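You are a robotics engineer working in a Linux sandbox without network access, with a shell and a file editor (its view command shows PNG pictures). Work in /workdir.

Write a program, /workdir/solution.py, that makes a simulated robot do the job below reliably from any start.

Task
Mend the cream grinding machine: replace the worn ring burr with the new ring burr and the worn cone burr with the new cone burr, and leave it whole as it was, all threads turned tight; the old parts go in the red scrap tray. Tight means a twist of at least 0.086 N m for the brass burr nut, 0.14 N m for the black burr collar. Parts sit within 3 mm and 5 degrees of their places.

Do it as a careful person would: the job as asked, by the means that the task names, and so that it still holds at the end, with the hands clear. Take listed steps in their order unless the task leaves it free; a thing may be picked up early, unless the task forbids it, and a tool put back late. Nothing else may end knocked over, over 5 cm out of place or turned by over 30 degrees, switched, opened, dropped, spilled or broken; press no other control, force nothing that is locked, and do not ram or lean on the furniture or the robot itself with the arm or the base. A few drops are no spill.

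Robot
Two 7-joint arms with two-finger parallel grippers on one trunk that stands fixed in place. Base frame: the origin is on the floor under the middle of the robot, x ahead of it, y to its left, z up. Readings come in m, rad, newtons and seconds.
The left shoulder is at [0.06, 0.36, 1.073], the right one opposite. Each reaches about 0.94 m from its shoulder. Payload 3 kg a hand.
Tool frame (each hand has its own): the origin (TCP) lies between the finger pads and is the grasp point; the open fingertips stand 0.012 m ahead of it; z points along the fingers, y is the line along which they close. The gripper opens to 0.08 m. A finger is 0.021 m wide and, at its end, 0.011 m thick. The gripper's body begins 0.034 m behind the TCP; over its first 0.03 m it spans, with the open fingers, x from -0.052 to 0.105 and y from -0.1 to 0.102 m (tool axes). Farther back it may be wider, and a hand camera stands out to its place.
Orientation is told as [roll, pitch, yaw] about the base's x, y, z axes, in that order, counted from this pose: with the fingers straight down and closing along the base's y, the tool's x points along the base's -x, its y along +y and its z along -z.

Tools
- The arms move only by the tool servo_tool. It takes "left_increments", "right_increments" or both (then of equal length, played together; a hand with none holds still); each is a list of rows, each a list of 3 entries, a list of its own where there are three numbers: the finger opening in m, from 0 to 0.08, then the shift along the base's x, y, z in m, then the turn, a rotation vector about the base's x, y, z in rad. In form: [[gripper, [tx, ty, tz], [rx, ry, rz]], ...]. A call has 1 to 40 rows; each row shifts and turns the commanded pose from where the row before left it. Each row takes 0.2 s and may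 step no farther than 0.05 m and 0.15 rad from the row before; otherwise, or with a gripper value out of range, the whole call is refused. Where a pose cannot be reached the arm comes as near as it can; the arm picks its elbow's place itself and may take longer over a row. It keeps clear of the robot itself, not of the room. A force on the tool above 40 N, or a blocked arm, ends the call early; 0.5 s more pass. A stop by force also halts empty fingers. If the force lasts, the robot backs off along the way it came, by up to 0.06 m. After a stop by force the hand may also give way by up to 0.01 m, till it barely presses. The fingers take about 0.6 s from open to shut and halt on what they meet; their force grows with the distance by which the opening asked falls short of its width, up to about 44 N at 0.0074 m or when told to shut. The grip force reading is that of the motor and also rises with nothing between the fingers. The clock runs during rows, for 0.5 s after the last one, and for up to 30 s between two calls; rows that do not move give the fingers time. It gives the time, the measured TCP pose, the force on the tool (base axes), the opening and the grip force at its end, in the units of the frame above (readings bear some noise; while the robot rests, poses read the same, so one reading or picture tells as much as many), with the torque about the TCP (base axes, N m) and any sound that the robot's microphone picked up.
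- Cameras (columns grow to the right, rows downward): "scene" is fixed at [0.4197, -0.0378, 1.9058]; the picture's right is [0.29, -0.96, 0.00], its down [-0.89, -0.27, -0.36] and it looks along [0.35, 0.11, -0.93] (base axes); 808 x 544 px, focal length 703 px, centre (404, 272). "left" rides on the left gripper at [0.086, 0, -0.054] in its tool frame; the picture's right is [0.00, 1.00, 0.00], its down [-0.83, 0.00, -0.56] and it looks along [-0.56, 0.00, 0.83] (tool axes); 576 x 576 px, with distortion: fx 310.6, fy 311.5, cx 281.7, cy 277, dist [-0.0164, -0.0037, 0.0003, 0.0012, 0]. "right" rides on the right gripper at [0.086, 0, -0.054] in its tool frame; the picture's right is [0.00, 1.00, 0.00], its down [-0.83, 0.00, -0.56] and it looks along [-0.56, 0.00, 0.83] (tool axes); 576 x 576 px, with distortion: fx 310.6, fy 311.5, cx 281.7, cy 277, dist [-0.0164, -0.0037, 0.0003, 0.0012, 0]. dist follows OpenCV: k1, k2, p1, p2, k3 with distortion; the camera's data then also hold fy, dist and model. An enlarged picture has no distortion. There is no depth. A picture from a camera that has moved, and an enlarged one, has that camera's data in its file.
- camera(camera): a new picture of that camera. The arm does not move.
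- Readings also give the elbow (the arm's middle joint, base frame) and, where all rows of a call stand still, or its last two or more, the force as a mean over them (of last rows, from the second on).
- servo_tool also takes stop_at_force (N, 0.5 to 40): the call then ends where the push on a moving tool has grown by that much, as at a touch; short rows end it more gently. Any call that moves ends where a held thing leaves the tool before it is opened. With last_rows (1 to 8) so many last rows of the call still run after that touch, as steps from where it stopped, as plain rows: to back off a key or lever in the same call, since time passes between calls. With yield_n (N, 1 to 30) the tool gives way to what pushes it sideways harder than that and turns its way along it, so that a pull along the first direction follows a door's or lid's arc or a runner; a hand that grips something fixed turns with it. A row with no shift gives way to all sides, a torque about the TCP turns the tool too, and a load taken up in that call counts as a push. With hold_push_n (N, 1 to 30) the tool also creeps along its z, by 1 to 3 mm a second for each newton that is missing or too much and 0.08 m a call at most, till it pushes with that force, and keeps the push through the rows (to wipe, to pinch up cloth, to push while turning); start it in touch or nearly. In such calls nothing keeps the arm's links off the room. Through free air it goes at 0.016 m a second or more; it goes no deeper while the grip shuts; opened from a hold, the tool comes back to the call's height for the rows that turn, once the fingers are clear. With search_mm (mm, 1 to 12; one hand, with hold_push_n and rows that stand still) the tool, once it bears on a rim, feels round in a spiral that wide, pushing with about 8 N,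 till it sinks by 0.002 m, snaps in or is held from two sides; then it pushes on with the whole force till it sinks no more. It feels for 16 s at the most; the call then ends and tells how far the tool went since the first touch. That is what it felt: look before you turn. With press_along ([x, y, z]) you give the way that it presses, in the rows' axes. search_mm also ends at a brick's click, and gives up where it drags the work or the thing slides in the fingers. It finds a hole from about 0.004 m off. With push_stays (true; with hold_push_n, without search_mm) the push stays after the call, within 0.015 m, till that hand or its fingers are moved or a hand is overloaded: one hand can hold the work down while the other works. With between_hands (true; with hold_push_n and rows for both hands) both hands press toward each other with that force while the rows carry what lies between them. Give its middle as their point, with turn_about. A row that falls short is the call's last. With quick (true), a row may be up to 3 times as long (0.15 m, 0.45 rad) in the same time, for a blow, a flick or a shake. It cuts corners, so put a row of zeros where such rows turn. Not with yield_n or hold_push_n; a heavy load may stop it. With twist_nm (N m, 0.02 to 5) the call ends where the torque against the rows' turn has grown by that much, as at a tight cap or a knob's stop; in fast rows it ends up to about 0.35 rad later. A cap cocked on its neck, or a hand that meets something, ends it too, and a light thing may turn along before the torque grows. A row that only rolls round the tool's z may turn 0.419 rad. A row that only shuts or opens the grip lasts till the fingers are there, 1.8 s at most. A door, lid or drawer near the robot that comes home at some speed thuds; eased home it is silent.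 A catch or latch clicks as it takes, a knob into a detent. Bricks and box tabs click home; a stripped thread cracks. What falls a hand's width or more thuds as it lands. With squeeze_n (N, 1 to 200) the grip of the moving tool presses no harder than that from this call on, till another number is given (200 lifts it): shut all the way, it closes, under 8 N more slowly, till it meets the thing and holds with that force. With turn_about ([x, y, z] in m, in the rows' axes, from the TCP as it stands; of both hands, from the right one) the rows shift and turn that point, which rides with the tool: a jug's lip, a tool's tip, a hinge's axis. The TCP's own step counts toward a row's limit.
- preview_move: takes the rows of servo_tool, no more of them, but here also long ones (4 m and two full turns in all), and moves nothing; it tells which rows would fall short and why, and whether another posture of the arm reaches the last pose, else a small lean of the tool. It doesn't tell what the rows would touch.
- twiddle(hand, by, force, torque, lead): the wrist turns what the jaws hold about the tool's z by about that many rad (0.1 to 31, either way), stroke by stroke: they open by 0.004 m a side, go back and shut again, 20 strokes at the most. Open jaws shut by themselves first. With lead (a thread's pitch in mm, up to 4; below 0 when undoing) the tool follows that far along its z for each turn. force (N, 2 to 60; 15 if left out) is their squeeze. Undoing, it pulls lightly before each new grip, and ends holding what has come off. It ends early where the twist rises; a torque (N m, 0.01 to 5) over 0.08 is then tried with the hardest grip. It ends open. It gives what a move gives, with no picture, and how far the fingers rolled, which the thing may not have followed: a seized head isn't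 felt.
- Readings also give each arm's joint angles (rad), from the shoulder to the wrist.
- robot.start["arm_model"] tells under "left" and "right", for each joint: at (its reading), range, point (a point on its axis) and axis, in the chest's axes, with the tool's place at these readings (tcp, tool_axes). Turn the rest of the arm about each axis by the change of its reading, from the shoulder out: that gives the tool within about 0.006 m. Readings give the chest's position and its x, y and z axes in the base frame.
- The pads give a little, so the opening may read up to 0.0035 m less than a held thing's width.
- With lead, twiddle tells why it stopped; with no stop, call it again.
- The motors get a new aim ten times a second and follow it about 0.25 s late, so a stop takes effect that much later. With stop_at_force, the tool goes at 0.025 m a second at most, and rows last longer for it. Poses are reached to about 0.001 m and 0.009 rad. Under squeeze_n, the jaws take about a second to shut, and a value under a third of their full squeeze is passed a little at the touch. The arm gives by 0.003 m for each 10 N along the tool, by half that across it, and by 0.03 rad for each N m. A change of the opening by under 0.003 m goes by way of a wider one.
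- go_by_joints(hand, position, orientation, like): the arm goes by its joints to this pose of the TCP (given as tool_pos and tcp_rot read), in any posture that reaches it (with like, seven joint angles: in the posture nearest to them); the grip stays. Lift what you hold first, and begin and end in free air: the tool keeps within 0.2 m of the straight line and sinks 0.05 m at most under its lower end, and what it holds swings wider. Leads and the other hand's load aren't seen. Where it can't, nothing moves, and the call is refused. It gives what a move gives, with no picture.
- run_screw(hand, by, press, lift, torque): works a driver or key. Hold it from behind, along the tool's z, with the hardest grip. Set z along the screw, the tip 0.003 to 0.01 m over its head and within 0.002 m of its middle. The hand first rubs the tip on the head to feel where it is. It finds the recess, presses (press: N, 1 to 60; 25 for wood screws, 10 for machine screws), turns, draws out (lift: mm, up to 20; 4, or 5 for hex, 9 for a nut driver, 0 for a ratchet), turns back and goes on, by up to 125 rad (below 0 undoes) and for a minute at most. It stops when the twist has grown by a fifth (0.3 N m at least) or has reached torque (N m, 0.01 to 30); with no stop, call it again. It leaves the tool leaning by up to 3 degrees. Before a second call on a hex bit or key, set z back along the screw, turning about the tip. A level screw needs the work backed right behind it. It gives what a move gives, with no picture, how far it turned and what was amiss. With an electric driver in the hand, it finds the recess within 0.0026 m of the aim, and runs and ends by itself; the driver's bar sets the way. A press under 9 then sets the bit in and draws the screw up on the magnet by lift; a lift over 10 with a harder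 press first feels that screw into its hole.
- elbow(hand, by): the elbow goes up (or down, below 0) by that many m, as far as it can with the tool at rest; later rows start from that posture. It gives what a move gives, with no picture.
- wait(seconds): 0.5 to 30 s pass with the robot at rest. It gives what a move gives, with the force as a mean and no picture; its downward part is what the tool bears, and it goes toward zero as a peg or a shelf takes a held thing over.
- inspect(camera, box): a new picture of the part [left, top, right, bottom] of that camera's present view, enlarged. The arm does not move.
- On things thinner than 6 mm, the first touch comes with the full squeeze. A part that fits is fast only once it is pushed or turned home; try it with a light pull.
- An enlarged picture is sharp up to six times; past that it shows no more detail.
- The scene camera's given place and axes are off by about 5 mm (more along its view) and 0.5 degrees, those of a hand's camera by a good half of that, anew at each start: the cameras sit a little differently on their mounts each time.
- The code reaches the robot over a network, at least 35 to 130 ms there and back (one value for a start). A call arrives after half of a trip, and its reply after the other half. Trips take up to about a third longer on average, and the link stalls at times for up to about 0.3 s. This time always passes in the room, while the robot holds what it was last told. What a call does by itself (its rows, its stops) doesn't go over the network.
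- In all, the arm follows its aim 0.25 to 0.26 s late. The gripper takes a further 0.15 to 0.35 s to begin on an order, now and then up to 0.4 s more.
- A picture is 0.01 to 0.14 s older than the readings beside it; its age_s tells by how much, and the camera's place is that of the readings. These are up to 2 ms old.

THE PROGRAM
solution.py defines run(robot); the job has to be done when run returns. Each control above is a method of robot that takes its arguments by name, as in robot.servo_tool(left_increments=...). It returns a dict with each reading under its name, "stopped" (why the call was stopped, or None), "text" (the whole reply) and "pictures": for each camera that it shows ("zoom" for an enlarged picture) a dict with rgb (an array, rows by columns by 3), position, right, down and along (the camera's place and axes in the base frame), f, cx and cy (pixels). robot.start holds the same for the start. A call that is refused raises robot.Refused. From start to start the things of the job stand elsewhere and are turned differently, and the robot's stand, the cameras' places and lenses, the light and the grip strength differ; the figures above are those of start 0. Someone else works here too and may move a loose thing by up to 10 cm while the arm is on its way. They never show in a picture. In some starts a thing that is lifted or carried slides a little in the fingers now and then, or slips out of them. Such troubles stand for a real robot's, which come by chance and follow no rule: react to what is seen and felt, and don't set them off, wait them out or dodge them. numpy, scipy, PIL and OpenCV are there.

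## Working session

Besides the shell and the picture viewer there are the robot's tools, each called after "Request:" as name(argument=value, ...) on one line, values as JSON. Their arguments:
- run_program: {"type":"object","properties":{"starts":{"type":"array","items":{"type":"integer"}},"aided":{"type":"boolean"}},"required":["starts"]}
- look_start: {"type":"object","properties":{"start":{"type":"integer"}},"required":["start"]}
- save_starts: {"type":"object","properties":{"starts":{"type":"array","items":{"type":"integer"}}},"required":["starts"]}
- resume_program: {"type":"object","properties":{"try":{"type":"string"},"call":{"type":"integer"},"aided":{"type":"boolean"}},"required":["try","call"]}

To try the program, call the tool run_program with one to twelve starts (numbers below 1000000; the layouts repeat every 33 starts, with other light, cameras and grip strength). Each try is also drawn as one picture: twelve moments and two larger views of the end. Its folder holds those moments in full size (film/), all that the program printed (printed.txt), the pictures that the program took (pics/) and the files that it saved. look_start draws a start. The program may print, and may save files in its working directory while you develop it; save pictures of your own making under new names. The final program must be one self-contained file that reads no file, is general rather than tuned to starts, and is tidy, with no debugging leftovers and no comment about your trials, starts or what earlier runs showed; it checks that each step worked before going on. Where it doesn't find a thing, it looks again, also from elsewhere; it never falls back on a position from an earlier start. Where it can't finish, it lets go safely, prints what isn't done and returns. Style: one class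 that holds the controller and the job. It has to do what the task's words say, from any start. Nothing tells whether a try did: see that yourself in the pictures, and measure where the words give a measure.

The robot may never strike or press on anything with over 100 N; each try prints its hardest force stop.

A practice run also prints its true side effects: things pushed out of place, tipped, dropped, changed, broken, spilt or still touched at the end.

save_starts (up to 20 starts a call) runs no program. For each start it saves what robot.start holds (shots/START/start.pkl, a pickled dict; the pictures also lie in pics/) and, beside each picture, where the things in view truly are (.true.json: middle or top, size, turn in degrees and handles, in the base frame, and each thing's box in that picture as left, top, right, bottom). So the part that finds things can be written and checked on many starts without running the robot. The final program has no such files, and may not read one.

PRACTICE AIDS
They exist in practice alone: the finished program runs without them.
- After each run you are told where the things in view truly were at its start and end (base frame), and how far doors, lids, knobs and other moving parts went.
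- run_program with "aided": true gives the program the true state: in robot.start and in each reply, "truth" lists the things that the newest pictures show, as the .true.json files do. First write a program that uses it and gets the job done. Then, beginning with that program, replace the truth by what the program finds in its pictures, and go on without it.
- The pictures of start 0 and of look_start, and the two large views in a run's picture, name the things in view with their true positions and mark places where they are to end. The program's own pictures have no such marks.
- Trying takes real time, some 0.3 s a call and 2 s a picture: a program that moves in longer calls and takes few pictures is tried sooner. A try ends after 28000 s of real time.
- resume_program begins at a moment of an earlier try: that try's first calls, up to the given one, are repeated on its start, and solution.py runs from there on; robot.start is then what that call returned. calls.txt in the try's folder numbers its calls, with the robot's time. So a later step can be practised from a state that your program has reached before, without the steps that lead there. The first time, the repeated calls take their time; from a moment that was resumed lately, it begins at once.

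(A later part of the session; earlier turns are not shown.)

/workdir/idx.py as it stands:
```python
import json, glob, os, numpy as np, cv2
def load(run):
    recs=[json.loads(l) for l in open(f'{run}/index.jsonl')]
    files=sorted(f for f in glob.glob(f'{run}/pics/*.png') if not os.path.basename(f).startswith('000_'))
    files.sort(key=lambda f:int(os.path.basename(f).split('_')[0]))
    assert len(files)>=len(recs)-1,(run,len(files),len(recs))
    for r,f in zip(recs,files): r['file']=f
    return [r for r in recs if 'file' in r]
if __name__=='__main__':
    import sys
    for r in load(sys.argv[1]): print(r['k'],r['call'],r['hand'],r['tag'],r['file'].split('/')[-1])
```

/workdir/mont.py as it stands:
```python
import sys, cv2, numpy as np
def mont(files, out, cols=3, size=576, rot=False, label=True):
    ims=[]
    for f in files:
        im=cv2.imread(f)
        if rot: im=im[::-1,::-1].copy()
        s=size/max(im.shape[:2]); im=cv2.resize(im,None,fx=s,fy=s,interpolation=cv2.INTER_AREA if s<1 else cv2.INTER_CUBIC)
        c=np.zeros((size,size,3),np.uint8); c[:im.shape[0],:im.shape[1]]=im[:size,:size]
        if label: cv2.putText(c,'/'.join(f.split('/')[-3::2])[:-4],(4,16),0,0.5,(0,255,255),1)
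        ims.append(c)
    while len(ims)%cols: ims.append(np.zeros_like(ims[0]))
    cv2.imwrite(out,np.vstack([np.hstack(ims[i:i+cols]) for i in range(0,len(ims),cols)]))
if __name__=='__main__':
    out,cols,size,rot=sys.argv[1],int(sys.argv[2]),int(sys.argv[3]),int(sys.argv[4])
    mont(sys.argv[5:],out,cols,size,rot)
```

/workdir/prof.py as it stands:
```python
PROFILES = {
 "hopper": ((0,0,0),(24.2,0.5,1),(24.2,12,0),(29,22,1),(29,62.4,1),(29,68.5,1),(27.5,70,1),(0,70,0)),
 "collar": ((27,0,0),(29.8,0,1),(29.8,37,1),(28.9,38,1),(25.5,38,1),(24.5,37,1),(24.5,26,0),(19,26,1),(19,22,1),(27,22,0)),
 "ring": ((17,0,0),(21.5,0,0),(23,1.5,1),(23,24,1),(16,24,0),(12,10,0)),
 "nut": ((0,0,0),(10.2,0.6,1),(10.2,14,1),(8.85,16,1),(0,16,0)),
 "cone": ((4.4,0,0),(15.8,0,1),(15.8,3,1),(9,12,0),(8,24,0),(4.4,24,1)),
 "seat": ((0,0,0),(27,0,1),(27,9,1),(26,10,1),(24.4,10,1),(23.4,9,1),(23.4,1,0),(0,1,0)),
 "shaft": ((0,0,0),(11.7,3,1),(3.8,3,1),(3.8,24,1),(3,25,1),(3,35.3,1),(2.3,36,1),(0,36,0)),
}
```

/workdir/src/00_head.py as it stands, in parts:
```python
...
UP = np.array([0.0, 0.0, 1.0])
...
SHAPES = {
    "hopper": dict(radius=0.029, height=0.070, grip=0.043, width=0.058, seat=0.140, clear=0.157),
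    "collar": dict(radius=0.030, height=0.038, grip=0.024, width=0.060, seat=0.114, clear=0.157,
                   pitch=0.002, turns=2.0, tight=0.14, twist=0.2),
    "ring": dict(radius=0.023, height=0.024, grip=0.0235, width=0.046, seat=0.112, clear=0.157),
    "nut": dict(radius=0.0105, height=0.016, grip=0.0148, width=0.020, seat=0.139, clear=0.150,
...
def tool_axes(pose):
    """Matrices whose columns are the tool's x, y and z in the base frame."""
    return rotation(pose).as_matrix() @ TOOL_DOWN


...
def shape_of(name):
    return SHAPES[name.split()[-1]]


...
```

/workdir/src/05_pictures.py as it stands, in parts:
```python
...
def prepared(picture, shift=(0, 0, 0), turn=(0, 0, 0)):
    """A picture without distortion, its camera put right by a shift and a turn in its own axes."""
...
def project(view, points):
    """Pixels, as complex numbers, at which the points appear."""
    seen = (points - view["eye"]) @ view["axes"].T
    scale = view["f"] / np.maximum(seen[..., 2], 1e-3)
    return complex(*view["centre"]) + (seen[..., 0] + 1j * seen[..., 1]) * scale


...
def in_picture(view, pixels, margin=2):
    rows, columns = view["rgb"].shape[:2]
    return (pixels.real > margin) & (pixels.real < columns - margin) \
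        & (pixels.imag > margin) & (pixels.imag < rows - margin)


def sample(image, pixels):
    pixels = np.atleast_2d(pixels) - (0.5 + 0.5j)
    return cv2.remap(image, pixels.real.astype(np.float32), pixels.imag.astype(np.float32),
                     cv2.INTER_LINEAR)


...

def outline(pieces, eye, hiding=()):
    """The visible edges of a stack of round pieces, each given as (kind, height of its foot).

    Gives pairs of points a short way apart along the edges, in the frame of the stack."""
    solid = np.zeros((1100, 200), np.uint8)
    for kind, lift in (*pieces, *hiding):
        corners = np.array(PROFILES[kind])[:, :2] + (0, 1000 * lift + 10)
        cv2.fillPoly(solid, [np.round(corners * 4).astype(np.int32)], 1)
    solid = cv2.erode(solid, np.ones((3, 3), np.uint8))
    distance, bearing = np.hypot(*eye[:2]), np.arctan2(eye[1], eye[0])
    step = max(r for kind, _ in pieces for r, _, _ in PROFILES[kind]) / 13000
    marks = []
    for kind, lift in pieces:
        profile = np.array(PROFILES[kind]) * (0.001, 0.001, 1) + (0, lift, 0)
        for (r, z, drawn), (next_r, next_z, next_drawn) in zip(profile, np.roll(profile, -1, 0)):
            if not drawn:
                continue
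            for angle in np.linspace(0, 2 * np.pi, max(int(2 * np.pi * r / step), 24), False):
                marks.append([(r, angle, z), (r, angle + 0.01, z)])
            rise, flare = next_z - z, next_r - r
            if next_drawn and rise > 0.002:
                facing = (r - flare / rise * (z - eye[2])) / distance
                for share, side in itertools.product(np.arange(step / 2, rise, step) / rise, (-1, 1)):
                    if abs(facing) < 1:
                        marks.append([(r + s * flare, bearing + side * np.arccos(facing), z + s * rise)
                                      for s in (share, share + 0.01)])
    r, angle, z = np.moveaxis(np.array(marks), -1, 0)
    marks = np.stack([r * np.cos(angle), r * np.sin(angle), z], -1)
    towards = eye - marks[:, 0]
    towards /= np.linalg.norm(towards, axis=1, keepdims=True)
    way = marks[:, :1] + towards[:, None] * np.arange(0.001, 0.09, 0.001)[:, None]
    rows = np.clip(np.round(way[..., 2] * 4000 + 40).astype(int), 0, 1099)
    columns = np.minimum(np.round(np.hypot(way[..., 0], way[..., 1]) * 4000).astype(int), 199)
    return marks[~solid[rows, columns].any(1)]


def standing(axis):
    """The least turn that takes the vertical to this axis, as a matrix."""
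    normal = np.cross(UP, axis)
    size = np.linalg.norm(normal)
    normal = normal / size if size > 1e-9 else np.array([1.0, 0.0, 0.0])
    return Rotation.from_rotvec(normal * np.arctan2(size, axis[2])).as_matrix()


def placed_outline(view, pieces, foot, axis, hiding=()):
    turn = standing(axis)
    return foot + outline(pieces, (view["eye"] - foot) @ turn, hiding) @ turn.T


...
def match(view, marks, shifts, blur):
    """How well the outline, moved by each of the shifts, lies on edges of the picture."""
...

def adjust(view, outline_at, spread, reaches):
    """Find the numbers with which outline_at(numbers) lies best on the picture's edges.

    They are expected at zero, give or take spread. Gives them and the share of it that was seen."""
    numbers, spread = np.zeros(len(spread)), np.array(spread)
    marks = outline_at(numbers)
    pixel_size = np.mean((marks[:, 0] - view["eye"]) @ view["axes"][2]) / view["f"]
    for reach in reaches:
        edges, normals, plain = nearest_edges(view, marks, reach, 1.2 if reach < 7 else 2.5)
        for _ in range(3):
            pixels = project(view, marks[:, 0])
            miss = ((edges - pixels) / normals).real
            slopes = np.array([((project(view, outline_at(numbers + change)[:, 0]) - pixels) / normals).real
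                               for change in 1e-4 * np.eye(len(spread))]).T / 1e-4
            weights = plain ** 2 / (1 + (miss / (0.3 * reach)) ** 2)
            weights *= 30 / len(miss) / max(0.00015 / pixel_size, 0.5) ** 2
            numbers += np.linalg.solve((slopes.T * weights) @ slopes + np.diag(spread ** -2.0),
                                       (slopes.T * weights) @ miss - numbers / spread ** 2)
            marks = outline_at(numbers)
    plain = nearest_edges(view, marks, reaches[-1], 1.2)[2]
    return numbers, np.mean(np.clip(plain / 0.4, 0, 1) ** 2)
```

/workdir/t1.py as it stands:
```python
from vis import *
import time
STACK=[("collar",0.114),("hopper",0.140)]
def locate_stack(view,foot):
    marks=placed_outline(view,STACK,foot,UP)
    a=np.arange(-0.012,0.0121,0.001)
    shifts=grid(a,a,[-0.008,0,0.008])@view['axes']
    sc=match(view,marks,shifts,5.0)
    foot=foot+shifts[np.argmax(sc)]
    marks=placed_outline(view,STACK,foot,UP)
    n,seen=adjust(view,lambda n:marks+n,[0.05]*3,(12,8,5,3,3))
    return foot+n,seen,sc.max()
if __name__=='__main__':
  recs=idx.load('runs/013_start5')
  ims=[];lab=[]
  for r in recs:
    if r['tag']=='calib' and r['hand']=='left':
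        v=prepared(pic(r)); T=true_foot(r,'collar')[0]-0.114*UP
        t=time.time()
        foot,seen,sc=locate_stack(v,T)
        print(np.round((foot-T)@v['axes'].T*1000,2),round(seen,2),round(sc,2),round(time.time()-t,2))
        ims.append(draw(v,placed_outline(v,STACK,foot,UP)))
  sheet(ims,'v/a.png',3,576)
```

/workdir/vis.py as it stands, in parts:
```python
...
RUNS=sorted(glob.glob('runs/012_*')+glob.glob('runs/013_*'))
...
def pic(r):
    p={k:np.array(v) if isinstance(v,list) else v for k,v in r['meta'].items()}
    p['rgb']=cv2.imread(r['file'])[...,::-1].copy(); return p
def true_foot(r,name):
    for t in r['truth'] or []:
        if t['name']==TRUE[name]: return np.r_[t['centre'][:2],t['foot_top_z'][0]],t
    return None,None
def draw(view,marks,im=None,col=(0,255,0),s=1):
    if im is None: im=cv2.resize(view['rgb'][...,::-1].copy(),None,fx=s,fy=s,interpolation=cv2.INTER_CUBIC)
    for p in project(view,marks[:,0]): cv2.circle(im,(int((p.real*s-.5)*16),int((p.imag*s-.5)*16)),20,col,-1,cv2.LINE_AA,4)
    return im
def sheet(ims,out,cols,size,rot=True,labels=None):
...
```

```bash
cd /workdir && sed -i 's/^ "seat".*/ "seat": ((0,0,0),(27,0,1),(27,9,1),(26,10,1),(24.4,10,1),(23.3,9,1),(23.3,1,0),(0,1,0)),/; s/^ "shaft".*/ "shaft": ((0,0,0),(11.9,2.8,1),(4,3,1),(4,25,1),(3,25,1),(3,35,1),(2,36,1),(0,36,0)),/' prof.py && cat >> src/05_pictures.py <<'EOF'


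def lattice(halves, step):
    """Points a step apart that fill a box round the origin."""
    lines = [step * np.arange(-int(half / step), int(half / step) + 1) for half in halves]
    return np.stack(np.meshgrid(*lines, indexing="ij"), -1).reshape(-1, len(lines))


def locate(view, pieces, foot, axis, spread, hiding=()):
    """Find a stack near this foot and axis; spread tells how near: sideways, in height, in tilt.

    Gives its foot, its axis and the share of its outline that was seen."""
    sideways, height, tilt = spread
    marks = placed_outline(view, pieces, foot, axis, hiding)
    if len(marks) < 10 or np.mean(in_picture(view, project(view, marks[:, 0]))) < 0.3:
        return foot, axis, 0.0
    pixel_size = np.mean((marks[:, 0] - view["eye"]) @ view["axes"][2]) / view["f"]
    size = np.std(project(view, marks[:, 0]))
    blur = 5.0 if size > 70 else 2.5 if size > 30 else 1.2
    sigmas = np.array([sideways, sideways, height])
    shifts = lattice(2.5 * sigmas, max(1.2 * blur * pixel_size, (np.prod(5 * sigmas) / 12000) ** (1 / 3)))
    score = match(view, marks, shifts, blur) - 0.004 * np.sum((shifts / sigmas) ** 2, 1)
    guess = np.r_[shifts[np.argmax(score)], 0, 0]
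    middle = np.array([0, 0, np.mean((marks[:, 0] - foot) @ axis)])
    pivot, turn = foot + middle[2] * axis, standing(axis)

    def placed(numbers, points):
        return pivot + numbers[:3] + (points - middle) @ leaning(numbers).T

    def leaning(numbers):
        return turn @ Rotation.from_rotvec([*numbers[3:], 0]).as_matrix()

    for reaches in ((2.4 * blur, 2.4 * blur, 1.6 * blur), (1.6 * blur, max(blur, 2), max(0.6 * blur, 2))):
        eye = middle + (view["eye"] - pivot - guess[:3]) @ leaning(guess)
        points = outline(pieces, eye, hiding)
        guess, seen = adjust(view, lambda numbers: placed(numbers, points), guess,
                             [*sigmas, tilt, tilt], reaches)
    return placed(guess, np.zeros(3)), leaning(guess)[:, 2], seen
EOF
python3 - <<'EOF'
s=open('/workdir/src/05_pictures.py').read()
s=s.replace('''def adjust(view, outline_at, spread, reaches):''','''def adjust(view, outline_at, guess, spread, reaches):''')
s=s.replace('''numbers, spread = np.zeros(len(spread)), np.array(spread)''','''numbers, spread = np.array(guess, float), np.array(spread)''')
open('/workdir/src/05_pictures.py','w').write(s)
s=open('/workdir/t1.py').read()
s=s.replace("adjust(view,lambda n:marks+n,[0.05]*3","adjust(view,lambda n:marks+n,[0]*3,[0.05]*3")
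open('/workdir/t1.py','w').write(s)
EOF
cat >> vis.py <<'EOF'
CAL=pickle.load(open('cal.pkl','rb'))
def view_of(run,r):
    x=CAL[run,r['hand']]
    return prepared(pic(r),x[3:6],x[6:]),x[:3]
def rep(name,errs):
    e=np.array(errs)
    print(f"{name:18s} n={len(e):3d} mean",np.round(e.mean(0),2),'sd',np.round(e.std(0),2),'max',np.round(np.abs(e).max(0)[:-1],1),'minseen',round(e[:,-1].min(),2))
def tilt_of(a): return np.degrees(np.arccos(np.clip(a[2],-1,1)))
np.set_printoptions(suppress=True,linewidth=200)
EOF
cat > t5.py <<'EOF'
from vis import *
import collections,time
E=collections.defaultdict(list); bad=[];lab=[]
rng=np.random.default_rng(0)
t0=time.time();n=0
for run in RUNS:
    recs=idx.load(run)
    for r in recs:
        w=r['tag'].split(' ',1)
        if w[0] not in('loose','held'): continue
        name=w[1]; kind=name.split()[-1]
        T,t=true_foot(r,name)
        if T is None: print('no truth',run,r['tag']); continue
        v,off=view_of(run,r); sh=shape_of(name)
        C=np.array(t['centre'])+off
        H=sh['height'] if kind!='hopper' else 0.062
        if w[0]=='loose':
            g=np.r_[C[:2]+rng.normal(0,0.002,2),T[2]+off[2]]
            foot,axis,seen=locate(v,[(kind,0)],g,UP,(0.004,0.001,0.05))
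        else:
            g=np.array(r['pose'][:3])-sh['grip']*UP
            foot,axis,seen=locate(v,[(kind,0)],g,UP,(0.0015,0.003,0.05))
        n+=1
        e=np.r_[(foot+axis*H/2-C)*1000,tilt_of(axis)-t['tilt'],seen]
        if w[0]=='held':
            A=tool_axes(np.array(r['pose']))
            E['rel '+name].append(np.r_[(foot-g)@A*1000,(C-UP*H/2-g)@A*1000,t['tilt'],seen])
        if np.abs(e[:3]).max()>2 or abs(e[3])>3 or seen<0.6:
            bad.append(draw(v,placed_outline(v,[(kind,0)],foot,axis))); lab.append(f"{run[5:]} {r['tag']} {seen:.2f}"); print(run,r['k'],r['tag'],np.round(e,2),t['tilt'])
        else: E[r['tag']].append(e)
print((time.time()-t0)/n)
for k in sorted(E): rep(k,E[k])
if bad: sheet(bad[:20],'v/a.png',5,380,labels=lab)
EOF
python3 t5.py
```

```text
runs/013_start0 31 loose new cone [-2.68 -2.8   0.    0.    0.  ] 0
runs/013_start0 37 held nut [ 1.85 -0.75 -1.82  1.27  0.54] 0
runs/013_start1 24 loose new cone [  9.02  -1.78  -9.92 -35.89   0.47] 39
runs/013_start12 37 loose new ring [ -2.54   0.31 -11.76 -24.25   0.41] 25
runs/013_start13 29 held nut [ 1.36  1.03 -1.47  1.22  0.51] 0
runs/013_start15 31 held nut [ 1.14 -0.55 -2.06  1.3   0.59] 0
runs/013_start22 27 held new cone [-0.4   0.91  1.23  1.78  0.59] 0
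runs/013_start32 27 loose new cone [-0.2  -0.14  0.07  1.29  0.54] 0
runs/013_start32 33 held nut [-0.4  -0.46 -1.06  0.99  0.57] 0
runs/013_start32 42 loose new ring [  -0.34    0.94   -0.38 -179.92    0.62] 180
runs/013_start5 29 held nut [ 0.52  0.5  -1.44  0.99  0.59] 0
0.24090213916472744
held collar        n= 10 mean [-0.11  0.06 -0.1   0.21  0.95] sd [0.36 0.27 0.33 0.24 0.01] max [0.6 0.5 0.7 0.5] minseen 0.93
held hopper        n= 10 mean [-0.19  0.12 -0.04  0.27  0.87] sd [0.24 0.37 0.35 0.09 0.02] max [0.6 0.9 0.6 0.4] minseen 0.84
held new cone      n= 18 mean [-0.07  0.1   0.27  1.37  0.67] sd [0.45 0.29 0.56 0.71 0.02] max [0.9 0.8 1.2 2.6] minseen 0.63
held new ring      n= 11 mean [-0.37  0.13  0.01  0.95  0.89] sd [0.53 0.36 0.31 0.43 0.02] max [1.1 0.9 0.5 1.7] minseen 0.85
held nut           n=  7 mean [-0.34 -0.27 -0.8   0.7   0.65] sd [1.01 0.44 0.66 0.42 0.02] max [1.7 1.  2.  1.6] minseen 0.63
loose collar       n= 24 mean [ 0.06  0.22 -0.38  0.13  0.94] sd [0.36 0.37 0.13 0.06 0.01] max [0.8 0.8 0.6 0.2] minseen 0.92
loose hopper       n= 23 mean [-0.1   0.13 -0.02  0.2   0.96] sd [0.38 0.33 0.15 0.05 0.01] max [0.7 0.7 0.4 0.3] minseen 0.94
loose new cone     n= 40 mean [-0.16  0.18  0.31  0.82  0.79] sd [0.33 0.35 0.16 0.37 0.05] max [0.9 1.1 0.6 1.8] minseen 0.62
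loose new ring     n= 21 mean [-0.24  0.25 -0.44  0.28  1.  ] sd [0.33 0.27 0.16 0.39 0.  ] max [0.7 0.7 0.7 1.5] minseen 0.99
loose nut          n= 26 mean [-0.66  0.07  0.33  0.78  0.76] sd [0.52 0.81 0.16 0.27 0.02] max [1.6 1.4 0.6 1.5] minseen 0.72
loose worn cone    n= 18 mean [-0.11 -0.03  0.29  0.6   0.72] sd [0.39 0.35 0.16 0.3  0.04] max [0.8 0.9 0.6 1.1] minseen 0.66
loose worn ring    n= 18 mean [-0.21  0.32 -0.44  0.3   0.98] sd [0.29 0.29 0.21 0.41 0.02] max [0.7 0.7 0.7 1.5] minseen 0.94
rel collar         n= 10 mean [-0.11 -0.17  0.48 -0.17 -0.24  0.38  0.1   0.95] sd [0.38 0.6  0.94 0.34 0.68 1.07 0.3  0.01] max [0.8 1.3 2.8 0.6 1.6 3.  1. ] minseen 0.93
rel hopper         n= 10 mean [-0.07  0.14  0.37 -0.23  0.06  0.33  0.    0.87] sd [0.42 0.56 0.77 0.56 0.81 0.96 0.   0.02] max [0.9 0.9 1.7 1.  1.3 1.9 0. ] minseen 0.84
rel new cone       n= 19 mean [-0.3   0.06  0.41 -0.12 -0.01  0.74  0.16  0.66] sd [0.74 0.57 0.99 0.74 0.62 1.32 0.36 0.03] max [1.7 1.3 3.2 1.5 1.3 4.5 1. ] minseen 0.59
rel new ring       n= 11 mean [ 0.37  0.22  0.79 -0.2   0.23  0.8   0.    0.89] sd [0.71 0.75 0.61 0.75 0.65 0.84 0.   0.02] max [1.2 1.2 2.  1.8 1.1 2.5 0. ] minseen 0.85
rel nut            n= 12 mean [-0.35  0.09  1.47  0.01  0.02  0.36  0.    0.61] sd [0.56 0.45 0.75 0.83 0.48 0.32 0.   0.05] max [1.4 0.9 2.6 1.5 0.8 1.  0. ] minseen 0.51
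```

View /workdir/v/a.png

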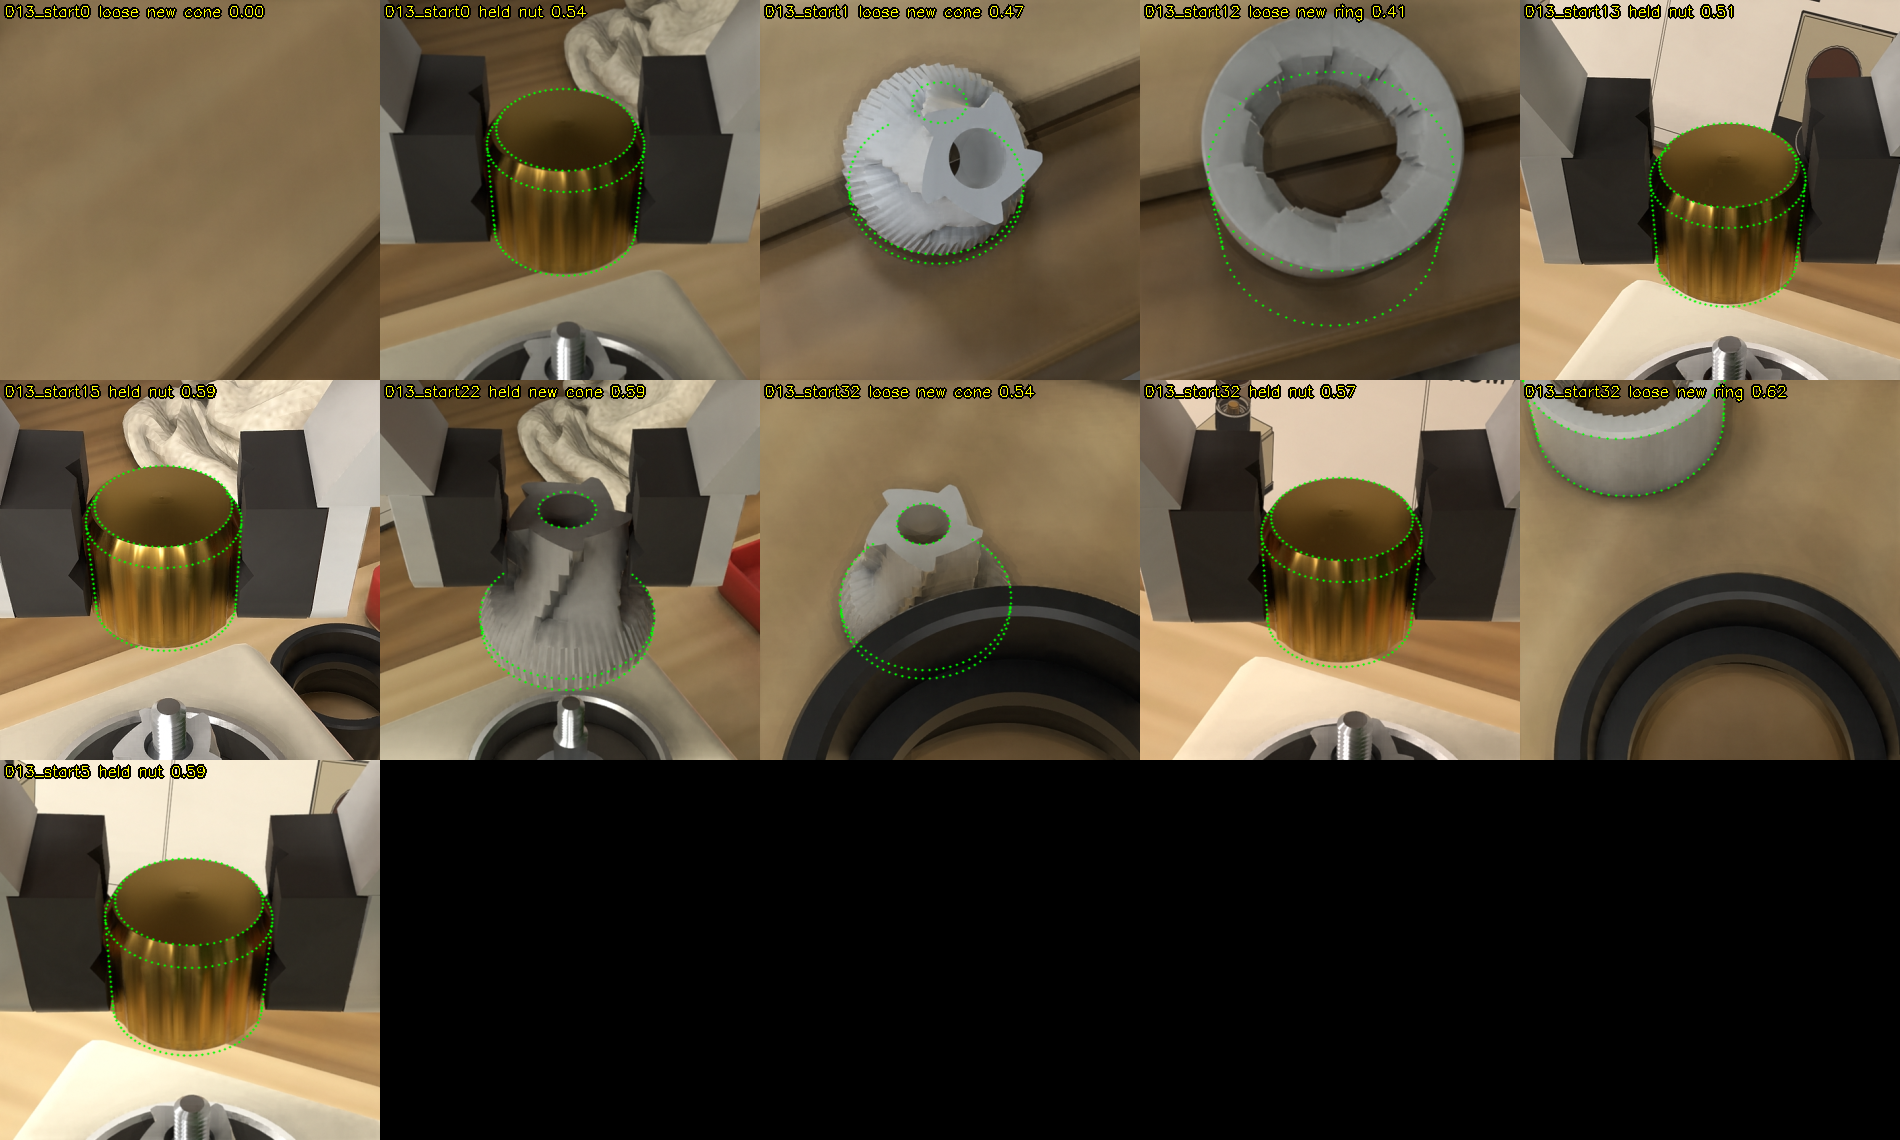

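```bash
cd /workdir && python3 - <<'EOF'
s=open('/workdir/src/05_pictures.py').read()
a=s.index('def outline(');b=s.index('def standing(')
s=s[:a]+'''def outline(pieces, eye, hiding=()):
    """The visible edges of a stack of round pieces, each given as (kind, height of its foot).

    Gives pairs of points a short way apart along the edges, in the frame of the stack."""
    distance, bearing = np.hypot(*eye[:2]), np.arctan2(eye[1], eye[0])
    step = max(r for kind, _ in pieces for r, _, _ in PROFILES[kind]) / 13000
    marks = []
    for kind, lift in pieces:
        corners = np.array(PROFILES[kind]) * (0.001, 0.001, 1) + (0, lift, 0)
        for k, (r, z, look) in enumerate(corners):
            if look == HIDDEN:
                continue
            angles = np.linspace(0, 2 * np.pi, max(int(2 * np.pi * r / step), 24), endpoint=False)
            before, after = corners[k] - corners[k - 1], corners[(k + 1) % len(corners)] - corners[k]
            if look == ROUNDED:
                facing = [side[1] * (distance * np.cos(angles - bearing) - r) - side[0] * (eye[2] - z)
                          for side in (before, after)]
                angles = angles[facing[0] * facing[1] < 0]
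            marks += [[(r, angle, z), (r, angle + 0.01, z)] for angle in angles]
            flare, rise, change = after
            if look + change != HIDDEN and rise > 0.002:
                limb = (r - flare / rise * (z - eye[2])) / distance
                shares = np.arange(step / 2, rise, step) / rise if abs(limb) < 1 else []
                marks += [[(r + s * flare, bearing + side * np.arccos(limb), z + s * rise)
                           for s in (share, share + 0.01)] for share in shares for side in (-1, 1)]
    r, angle, z = np.moveaxis(np.array(marks), -1, 0)
    marks = np.stack([r * np.cos(angle), r * np.sin(angle), z], -1)
    solid = np.zeros((1100, 200), np.uint8)  # a half section, four pixels to the mm
    for kind, lift in (*pieces, *hiding):
        corners = np.array(PROFILES[kind])[:, :2] + (0, 1000 * lift + 10)
        cv2.fillPoly(solid, [np.round(corners * 4).astype(np.int32)], 1)
    solid = cv2.erode(solid, np.ones((3, 3), np.uint8))
    towards = eye - marks[:, 0]
    towards /= np.linalg.norm(towards, axis=1, keepdims=True)
    way = marks[:, :1] + towards[:, None] * np.arange(0.001, 0.09, 0.001)[:, None]
    rows = np.clip(np.round(way[..., 2] * 4000 + 40).astype(int), 0, 1099)
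    columns = np.minimum(np.round(np.hypot(way[..., 0], way[..., 1]) * 4000).astype(int), 199)
    return marks[~solid[rows, columns].any(1)]


'''+s[b:]
open('/workdir/src/05_pictures.py','w').write(s)
EOF
cat > prof.py <<'EOF'
HIDDEN, SHARP, ROUNDED = 0, 1, 2
PROFILES = {
 "hopper": ((0,0,0),(24.2,0.5,1),(24.2,12,0),(29,22,2),(29,62.4,1),(29,68.5,1),(27.5,70,1),(0,70,0)),
 "collar": ((27,0,0),(29.8,0,1),(29.8,37,1),(28.9,38,1),(25.5,38,1),(24.5,37,1),(24.5,26,0),(19,26,1),(19,22,1),(27,22,0)),
 "ring": ((17,0,0),(21.5,0,0),(23,1.5,1),(23,24,1),(16,24,0),(12,10,0)),
 "nut": ((0,0,0),(10.2,1.0,1),(10.2,14,2),(8.85,16,1),(0,16,0)),
 "cone": ((4.4,0,0),(15.8,0,1),(15.8,3,2),(9,12,0),(8,24,0),(4.4,24,1)),
 "seat": ((0,0,0),(27,0,1),(27,9,1),(26,10,1),(24.4,10,1),(23.3,9,1),(23.3,1,0),(0,1,0)),
 "shaft": ((0,0,0),(11.9,2.8,1),(4,3,1),(4,25,1),(3,25,1),(3,35,1),(2,36,1),(0,36,0)),
}
EOF
cat > t6.py <<'EOF'
from vis import *
import sys
# tune a profile by coordinate search on the error against the truth and the share seen
kind=sys.argv[1]
data=[]
for run in RUNS:
    for r in idx.load(run):
        w=r['tag'].split(' ',1)
        if w[0] in('loose','held') and w[1].endswith(kind):
            T,t=true_foot(r,w[1])
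            if T is None or t['tilt']>1: continue
            if w[0]=='loose' and len([d for d in data if d[3]==run and d[2]=='loose'])>=1: continue
            v,off=view_of(run,r)
            g=T+off
            foot,axis,seen=locate(v,[(kind,0)],g,UP,(0.002,0.001,0.01))
            if seen<0.5: continue
            v['edges'].pop(5.0,None)
            data.append((v,g,w[0],run,foot))
print(len(data))
def score(show=False):
    E={'loose':[],'held':[]}
    for v,g,w,run,foot in data:
        marks=placed_outline(v,[(kind,0)],foot,UP)
        n,seen=adjust(v,lambda n:marks+n,[0,0,0],[0.02]*3,(10,6,4,4))
        d=foot+n-g; ray=(g-v['eye']); ray/=np.linalg.norm(ray)
        E[w].append(np.r_[d@v['axes'][0]*1000,d@np.cross(ray,v['axes'][0])*1000,d@ray*1000,seen])
    if show:
        for k in E: rep(k,E[k])
    e=np.vstack(list(E.values()))
    return np.mean(e[:,1]**2+e[:,2]**2*0.5)-8*e[:,3].mean()
P=[list(p) for p in PROFILES[kind]]; PROFILES[kind]=P
best=score(True)
for step in (0.4,0.2,0.1):
  for it in range(2):
    for i,p in enumerate(P):
        if p[2]==0: continue
        for j in (0,1):
            if j==1 and i==len(P)-(1 if kind=='cone' else 2): continue
            for s in (step,-step):
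                ok=False
                while True:
                    p[j]+=s; c=score()
                    if c<best-1e-3: best=c; ok=True
                    else: p[j]-=s; break
                if ok: break
  print(np.round(P,2).tolist(),round(best,3))
score(True)
EOF
(python3 t6.py nut > o1 &  python3 t6.py cone > o2; wait); cat o1 o2
```

```text
26
loose              n= 14 mean [-0.01 -0.82 -1.51  0.91] sd [0.34 0.28 0.36 0.02] max [0.7 1.3 2. ] minseen 0.88
held               n= 12 mean [ 0.07 -0.68  0.87  0.78] sd [0.26 0.44 1.41 0.03] max [0.5 1.4 2.7] minseen 0.73
[[0.0, 0.0, 0.0], [9.8, 1.4, 1.0], [10.6, 12.0, 2.0], [8.85, 16.0, 1.0], [0.0, 16.0, 0.0]] -5.746
[[0.0, 0.0, 0.0], [10.2, 1.8, 1.0], [10.4, 12.2, 2.0], [9.05, 16.0, 1.0], [0.0, 16.0, 0.0]] -6.396
[[0.0, 0.0, 0.0], [10.4, 1.8, 1.0], [10.3, 12.1, 2.0], [8.95, 16.0, 1.0], [0.0, 16.0, 0.0]] -6.691
loose              n= 14 mean [ 0.   -0.73  0.04  0.95] sd [0.35 0.28 0.39 0.02] max [0.7 1.3 0.9] minseen 0.93
held               n= 12 mean [ 0.07 -0.86  0.35  0.92] sd [0.28 0.32 0.4  0.02] max [0.6 1.3 1.3] minseen 0.88
33
loose              n= 14 mean [ 0.12  0.04 -0.35  0.83] sd [0.41 0.27 0.42 0.04] max [1.  0.7 1.3] minseen 0.76
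held               n= 19 mean [0.04 0.21 0.75 0.92] sd [0.33 0.32 0.5  0.04] max [0.6 0.9 1.6] minseen 0.83
[[4.4, 0.0, 0.0], [15.4, 0.0, 1.0], [15.8, 4.2, 2.0], [9.0, 12.0, 0.0], [8.0, 24.0, 0.0], [4.4, 24.0, 1.0]] -6.843
[[4.4, 0.0, 0.0], [15.4, 0.0, 1.0], [15.8, 4.4, 2.0], [9.0, 12.0, 0.0], [8.0, 24.0, 0.0], [4.4, 24.0, 1.0]] -6.846
[[4.4, 0.0, 0.0], [15.4, 0.0, 1.0], [15.8, 4.4, 2.0], [9.0, 12.0, 0.0], [8.0, 24.0, 0.0], [4.4, 24.0, 1.0]] -6.846
loose              n= 14 mean [ 0.14 -0.05 -0.53  0.88] sd [0.41 0.23 0.55 0.03] max [1.  0.6 1.8] minseen 0.81
held               n= 19 mean [ 0.05 -0.   -0.38  0.91] sd [0.32 0.31 0.47 0.04] max [0.6 0.7 1.2] minseen 0.8
```

```bash
cd /workdir && sed -i 's/^ "nut".*/ "nut": ((0,0,0),(10.4,0.8,1),(10.3,11.5,2),(8.95,15,1),(0,16,0)),/; s/^ "cone".*/ "cone": ((4.4,0,0),(15.5,0,1),(15.8,4.2,2),(9,12,0),(8,24,0),(4.4,24,1)),/' prof.py && sed -i '/if j==1 and i==len/d' t6.py && (python3 t6.py nut > o1 &  python3 t6.py ring > o2; wait); cat o1 o2; python3 -c "
import idx,mont
r=idx.load('runs/013_start5')
g=lambda t:[x['file'] for x in r if x['tag']==t]
mont.mont(g('held nut')+g('loose nut')[:1]+g('machine nut')[:1],'v/a.png',3,576,True)
"
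```

```text
26
loose              n= 14 mean [ 0.   -0.18 -0.79  0.95] sd [0.34 0.28 0.38 0.02] max [0.7 0.7 1.4] minseen 0.92
held               n= 12 mean [ 0.07 -0.07 -0.27  0.93] sd [0.28 0.31 0.4  0.02] max [0.6 0.5 0.9] minseen 0.89
[[0.0, 0.0, 0.0], [10.4, 0.8, 1.0], [10.7, 11.5, 2.0], [8.95, 15.0, 1.0], [0.0, 16.0, 0.0]] -7.204
[[0.0, 0.0, 0.0], [10.4, 0.6, 1.0], [10.5, 11.9, 2.0], [8.95, 15.0, 1.0], [0.0, 16.0, 0.0]] -7.37
[[0.0, 0.0, 0.0], [10.4, 0.7, 1.0], [10.5, 11.7, 2.0], [8.95, 15.0, 1.0], [0.0, 16.0, 0.0]] -7.388
loose              n= 14 mean [-0.   -0.14 -0.22  0.96] sd [0.35 0.28 0.42 0.02] max [0.6 0.7 0.9] minseen 0.93
held               n= 12 mean [ 0.07 -0.03  0.03  0.93] sd [0.27 0.31 0.38 0.02] max [0.5 0.5 0.9] minseen 0.9
25
loose              n= 14 mean [ 0.1  -0.51  0.24  1.  ] sd [0.35 0.28 0.29 0.01] max [0.7 1.  0.6] minseen 0.98
held               n= 11 mean [-0.05 -0.44 -0.15  0.95] sd [0.35 0.3  0.57 0.01] max [0.6 0.9 1.1] minseen 0.93
[[17.0, 0.0, 0.0], [21.5, 0.0, 0.0], [23.0, 0.7, 1.0], [23.0, 23.6, 1.0], [16.0, 24.0, 0.0], [12.0, 10.0, 0.0]] -7.604
[[17.0, 0.0, 0.0], [21.5, 0.0, 0.0], [23.0, 0.5, 1.0], [23.0, 23.6, 1.0], [16.0, 24.0, 0.0], [12.0, 10.0, 0.0]] -7.611
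[[17.0, 0.0, 0.0], [21.5, 0.0, 0.0], [23.0, 0.4, 1.0], [23.0, 23.5, 1.0], [16.0, 24.0, 0.0], [12.0, 10.0, 0.0]] -7.619
loose              n= 14 mean [ 0.09 -0.21 -0.06  0.99] sd [0.35 0.28 0.27 0.01] max [0.7 0.6 0.5] minseen 0.96
held               n= 11 mean [-0.02  0.14 -0.    0.96] sd [0.35 0.27 0.57 0.01] max [0.6 0.7 0.9] minseen 0.94
```

View /workdir/v/a.png

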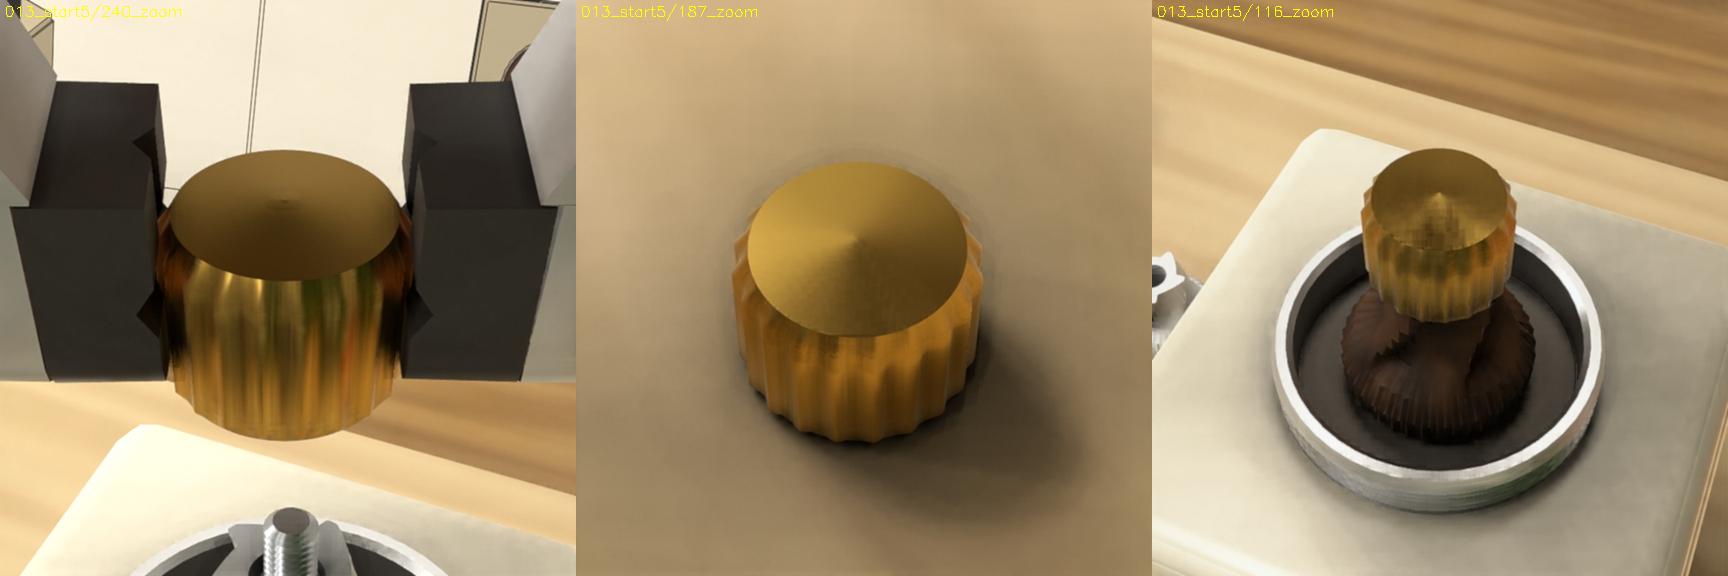

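```bash
cd /workdir && sed -i 's/^ "nut".*/ "nut": ((0,0,0),(10.4,0.6,1),(10.5,11.7,2),(8.95,15,1),(0,16,0)),/; s/^ "ring".*/ "ring": ((17,0,0),(23,0.5,1),(23,23.5,1),(16,24,0),(12,10,0)),/' prof.py && cat > t7.py <<'EOF'
from vis import *
import collections,time
E=collections.defaultdict(list); bad=[];lab=[]
ORDER=['cone','nut','ring','collar','hopper']
for run in RUNS:
    recs=idx.load(run); M0=true_foot(recs[1],'collar')[0]-0.114*UP
    for r in recs:
        w=r['tag'].split(' ',1)
        if w[0] not in('machine','under'): continue
        v,off=view_of(run,r)
        build=[(n.split()[-1],shape_of(n)['seat']) for n in r['build']]
        pieces=[("seat",0.112),("shaft",0.112)]+build
        if len(build)>3: pieces=build[3:]
        M,_,seen=locate(v,pieces,M0+off,UP,(0.0015,0.0005,0.001))
        E[w[0]+' stack '+str(len(build))].append(np.r_[(M-M0-off)*1000,seen])
        if w[0]=='under': continue
        if build:
            kind,seat=build[-1]
            foot,axis,seen=locate(v,[(kind,0)],M+seat*UP,UP,(0.0007,0.004,0.04),[(k,s-seat) for k,s in pieces[:-1]])
            E['top '+r['build'][-1]].append(np.r_[(foot-M-seat*UP)*1000,tilt_of(axis),seen])
        if len(build)<5:
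            kind=ORDER[len(build)]; seat=SHAPES[kind]['seat']
            foot,axis,seen=locate(v,[(kind,0)],M+seat*UP,UP,(0.0007,0.004,0.04),[(k,s-seat) for k,s in pieces])
            E['absent '+kind].append(np.r_[(foot-M-seat*UP)*1000,seen,seen])
            if seen>0.6: bad.append(draw(v,placed_outline(v,[(kind,0)],foot,axis))); lab.append(f"{run[5:]} {r['tag']} {seen:.2f}")
for k in sorted(E): rep(k,E[k])
if bad: sheet(bad[:15],'v/a.png',5,380,labels=lab)
print(len(bad))
EOF
python3 t7.py
```

```text
absent collar      n= 24 mean [  0.14  -0.12 -10.27   0.36   0.36] sd [0.61 0.51 1.86 0.03 0.03] max [ 1.4  1.2 12.1  0.4] minseen 0.32
absent hopper      n= 24 mean [0. 0. 0. 0. 0.] sd [0. 0. 0. 0. 0.] max [0. 0. 0. 0.] minseen 0.0
absent nut         n= 25 mean [ -0.28   0.69 -10.14   0.34   0.34] sd [0.48 0.49 1.94 0.08 0.08] max [ 0.9  1.5 13.3  0.5] minseen 0.23
absent ring        n= 26 mean [-1.19 -1.05 -8.68  0.74  0.74] sd [1.15 1.61 1.92 0.07 0.07] max [ 2.6  2.8 11.9  0.9] minseen 0.62
machine stack 1    n= 25 mean [-0.33  0.05 -0.08  0.83] sd [0.19 0.18 0.11 0.02] max [0.6 0.4 0.4] minseen 0.79
machine stack 2    n= 26 mean [-0.29 -0.06 -0.1   0.85] sd [0.23 0.2  0.14 0.03] max [0.7 0.4 0.3] minseen 0.81
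machine stack 3    n= 24 mean [-0.18 -0.04 -0.06  0.85] sd [0.23 0.28 0.1  0.03] max [0.6 0.6 0.3] minseen 0.81
machine stack 4    n= 24 mean [ 0.06 -0.1  -0.29  0.88] sd [0.21 0.3  0.12 0.02] max [0.5 0.7 0.5] minseen 0.85
machine stack 5    n= 24 mean [-0.05 -0.04 -0.05  0.93] sd [0.18 0.28 0.14 0.01] max [0.4 0.9 0.4] minseen 0.91
top collar         n= 24 mean [ 0.07  0.01 -0.07  0.11  0.88] sd [0.06 0.05 0.04 0.05 0.02] max [0.2 0.1 0.1 0.2] minseen 0.85
top hopper         n= 24 mean [ 0.04 -0.1   0.03  0.18  0.95] sd [0.21 0.28 0.08 0.24 0.02] max [1.  1.4 0.3 1. ] minseen 0.89
top new cone       n= 11 mean [-0.02  0.05 -0.1   0.21  0.9 ] sd [0.19 0.2  0.2  0.11 0.04] max [0.4 0.3 0.5 0.4] minseen 0.86
top new ring       n= 10 mean [0.12 0.13 0.01 0.17 0.96] sd [0.21 0.2  0.12 0.1  0.02] max [0.4 0.4 0.2 0.4] minseen 0.92
top nut            n= 26 mean [ 0.28  0.05 -0.16  0.81  0.94] sd [0.06 0.16 0.06 0.12 0.02] max [0.4 0.2 0.3 1. ] minseen 0.9
top worn cone      n= 14 mean [-0.27 -0.13  0.12  0.71  0.73] sd [0.16 0.18 0.12 0.4  0.06] max [0.6 0.5 0.4 1.5] minseen 0.6
top worn ring      n= 14 mean [ 0.03 -0.09  0.03  0.61  0.93] sd [0.1  0.11 0.07 0.66 0.03] max [0.2 0.3 0.1 1.7] minseen 0.87
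under stack 0      n= 19 mean [-0.16  0.01 -0.03  0.85] sd [0.2  0.2  0.12 0.03] max [0.5 0.5 0.2] minseen 0.79
under stack 1      n= 12 mean [-0.25  0.07 -0.02  0.85] sd [0.23 0.23 0.09 0.02] max [0.5 0.4 0.2] minseen 0.83
under stack 2      n= 11 mean [-0.23 -0.1  -0.05  0.84] sd [0.29 0.26 0.08 0.02] max [0.7 0.4 0.2] minseen 0.8
under stack 3      n= 10 mean [ 0.31 -0.11  0.01  0.67] sd [0.6  0.33 0.08 0.07] max [1.2 0.6 0.2] minseen 0.54
under stack 4      n= 10 mean [ 0.09 -0.15 -0.38  0.76] sd [0.17 0.36 0.12 0.02] max [0.4 0.7 0.6] minseen 0.73
26
```

```bash
cd /workdir && cat > t8.py <<'EOF'
from vis import *
import collections
def tint(rgb):
    l=np.log(rgb.astype(np.float32)+8)
    return np.stack([l[...,1],l[...,0]-l[...,1],l[...,2]-l[...,1]],-1)
def board_tint(v,M):
    pts=M+np.c_[lattice((0.12,0.3),0.01),np.zeros(len(lattice((0.12,0.3),0.01)))]
    px=project(v,pts); px=px[in_picture(v,px)]
    return np.median(tint(sample(v['rgb'],px)[0]),0)
def inside(v,kind,foot,axis,shrink=0.8):
    px=project(v,placed_outline(v,[(kind,0)],foot,axis)[:,0]); px=px.mean()+shrink*(px-px.mean())
    m=np.zeros(v['rgb'].shape[:2],np.uint8); cv2.fillConvexPoly(m,cv2.convexHull(np.c_[px.real,px.imag].astype(np.int32)),1)
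    return m>0
if __name__=='__main__':
  E=collections.defaultdict(list)
  for run in RUNS:
    recs=idx.load(run); M0=true_foot(recs[1],'collar')[0]-0.114*UP
    B={}
    for r in recs:
        if r['tag']=='survey':
            v,off=view_of(run,r); B[r['hand']]=board_tint(v,M0); E['board abs'].append(np.r_[B[r['hand']],1])
            for name in ('new ring','new cone'):
                T,t=true_foot(r,name)
                if T is not None and t['tilt']<2:
                    m=inside(v,name.split()[-1],T,UP)
                    if m.sum()>20: E['wide '+name].append(np.r_[np.median(tint(v['rgb'])[m],0)-B[r['hand']],1])
            for nm,p in (('table',[0.0,0.38*(1 if r['hand']=='left' else -1),-0.012]),('body',[0.0,0.04*(1 if r['hand']=='left' else -1),0.112])):
                E[nm].append(np.r_[tint(sample(cv2.blur(v['rgb'],(5,5)),project(v,M0+np.array([p])))[0,0])-B[r['hand']],1])
        w=r['tag'].split(' ',1)
        if w[0]=='loose':
            T,t=true_foot(r,w[1])
            if T is None or t['tilt']>2: continue
            v,off=view_of(run,r)
            m=inside(v,w[1].split()[-1],T+off,UP)
            if m.sum()<100: continue
            E[w[1]].append(np.r_[np.median(tint(v['rgb'])[m],0)-B[r['hand']],1])
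            if w[1]=='new cone': E['near board'].append(np.r_[np.median(tint(v['rgb']).reshape(-1,3),0)-B[r['hand']],1])
            if w[1]=='worn cone': E['near tray'].append(np.r_[np.median(tint(v['rgb']).reshape(-1,3),0)-B[r['hand']],1])
  for k in sorted(E):
    e=np.array(E[k])[:,:3]; print(f"{k:16s} n={len(e)} mean",np.round(e.mean(0),2),'sd',np.round(e.std(0),2),'min',np.round(e.min(0),2),'max',np.round(e.max(0),2))
EOF
python3 t8.py; python3 -c "
import mont
mont.mont([f'shots/{s}/pics/'+f for s in (2,9,14,21,26,30,33,37) for f in sorted(__import__('os').listdir(f'shots/{s}/pics')) if f.endswith('.png')],'v/a.png',6,320,False)"
```

```text
board abs        n=28 mean [ 4.98  0.14 -0.27] sd [0.11 0.03 0.03] min [ 4.77  0.08 -0.32] max [ 5.17  0.19 -0.2 ]
body             n=28 mean [ 0.13 -0.09  0.15] sd [0.04 0.01 0.01] min [ 0.05 -0.1   0.12] max [ 0.23 -0.08  0.17]
collar           n=24 mean [-1.45  0.02 -0.03] sd [0.15 0.02 0.05] min [-1.94 -0.02 -0.07] max [-1.2   0.05  0.07]
hopper           n=23 mean [-1.    0.08  0.09] sd [0.1  0.05 0.02] min [-1.24  0.02  0.04] max [-0.84  0.18  0.12]
near board       n=41 mean [-0.21  0.02 -0.03] sd [0.12 0.01 0.01] min [-0.41 -0.   -0.06] max [0.12 0.03 0.  ]
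near tray        n=18 mean [-0.73  0.28  0.13] sd [0.35 0.15 0.08] min [-1.26  0.01 -0.01] max [0.   0.42 0.21]
new cone         n=41 mean [-0.11 -0.1   0.19] sd [0.18 0.02 0.03] min [-0.64 -0.13  0.14] max [ 0.19 -0.07  0.24]
new ring         n=21 mean [-0.13 -0.11  0.2 ] sd [0.14 0.02 0.04] min [-0.48 -0.13  0.06] max [ 0.04 -0.05  0.24]
nut              n=26 mean [-0.62  0.13 -0.58] sd [0.18 0.02 0.04] min [-1.01  0.11 -0.69] max [-0.36  0.16 -0.51]
table            n=28 mean [-0.45  0.1  -0.12] sd [0.23 0.01 0.04] min [-0.89  0.08 -0.18] max [-0.17  0.12 -0.06]
wide new cone    n=24 mean [-0.23 -0.09  0.19] sd [0.46 0.06 0.06] min [-1.41 -0.13  0.02] max [0.19 0.08 0.24]
wide new ring    n=21 mean [-0.28 -0.08  0.18] sd [0.25 0.07 0.06] min [-0.87 -0.13  0.07] max [0.3  0.14 0.24]
worn cone        n=18 mean [-1.78  0.41 -0.01] sd [0.19 0.13 0.04] min [-2.05  0.17 -0.1 ] max [-1.3   0.54  0.04]
worn ring        n=18 mean [-1.3   0.28 -0.03] sd [0.18 0.08 0.03] min [-1.65  0.15 -0.08] max [-0.96  0.42  0.04]
```

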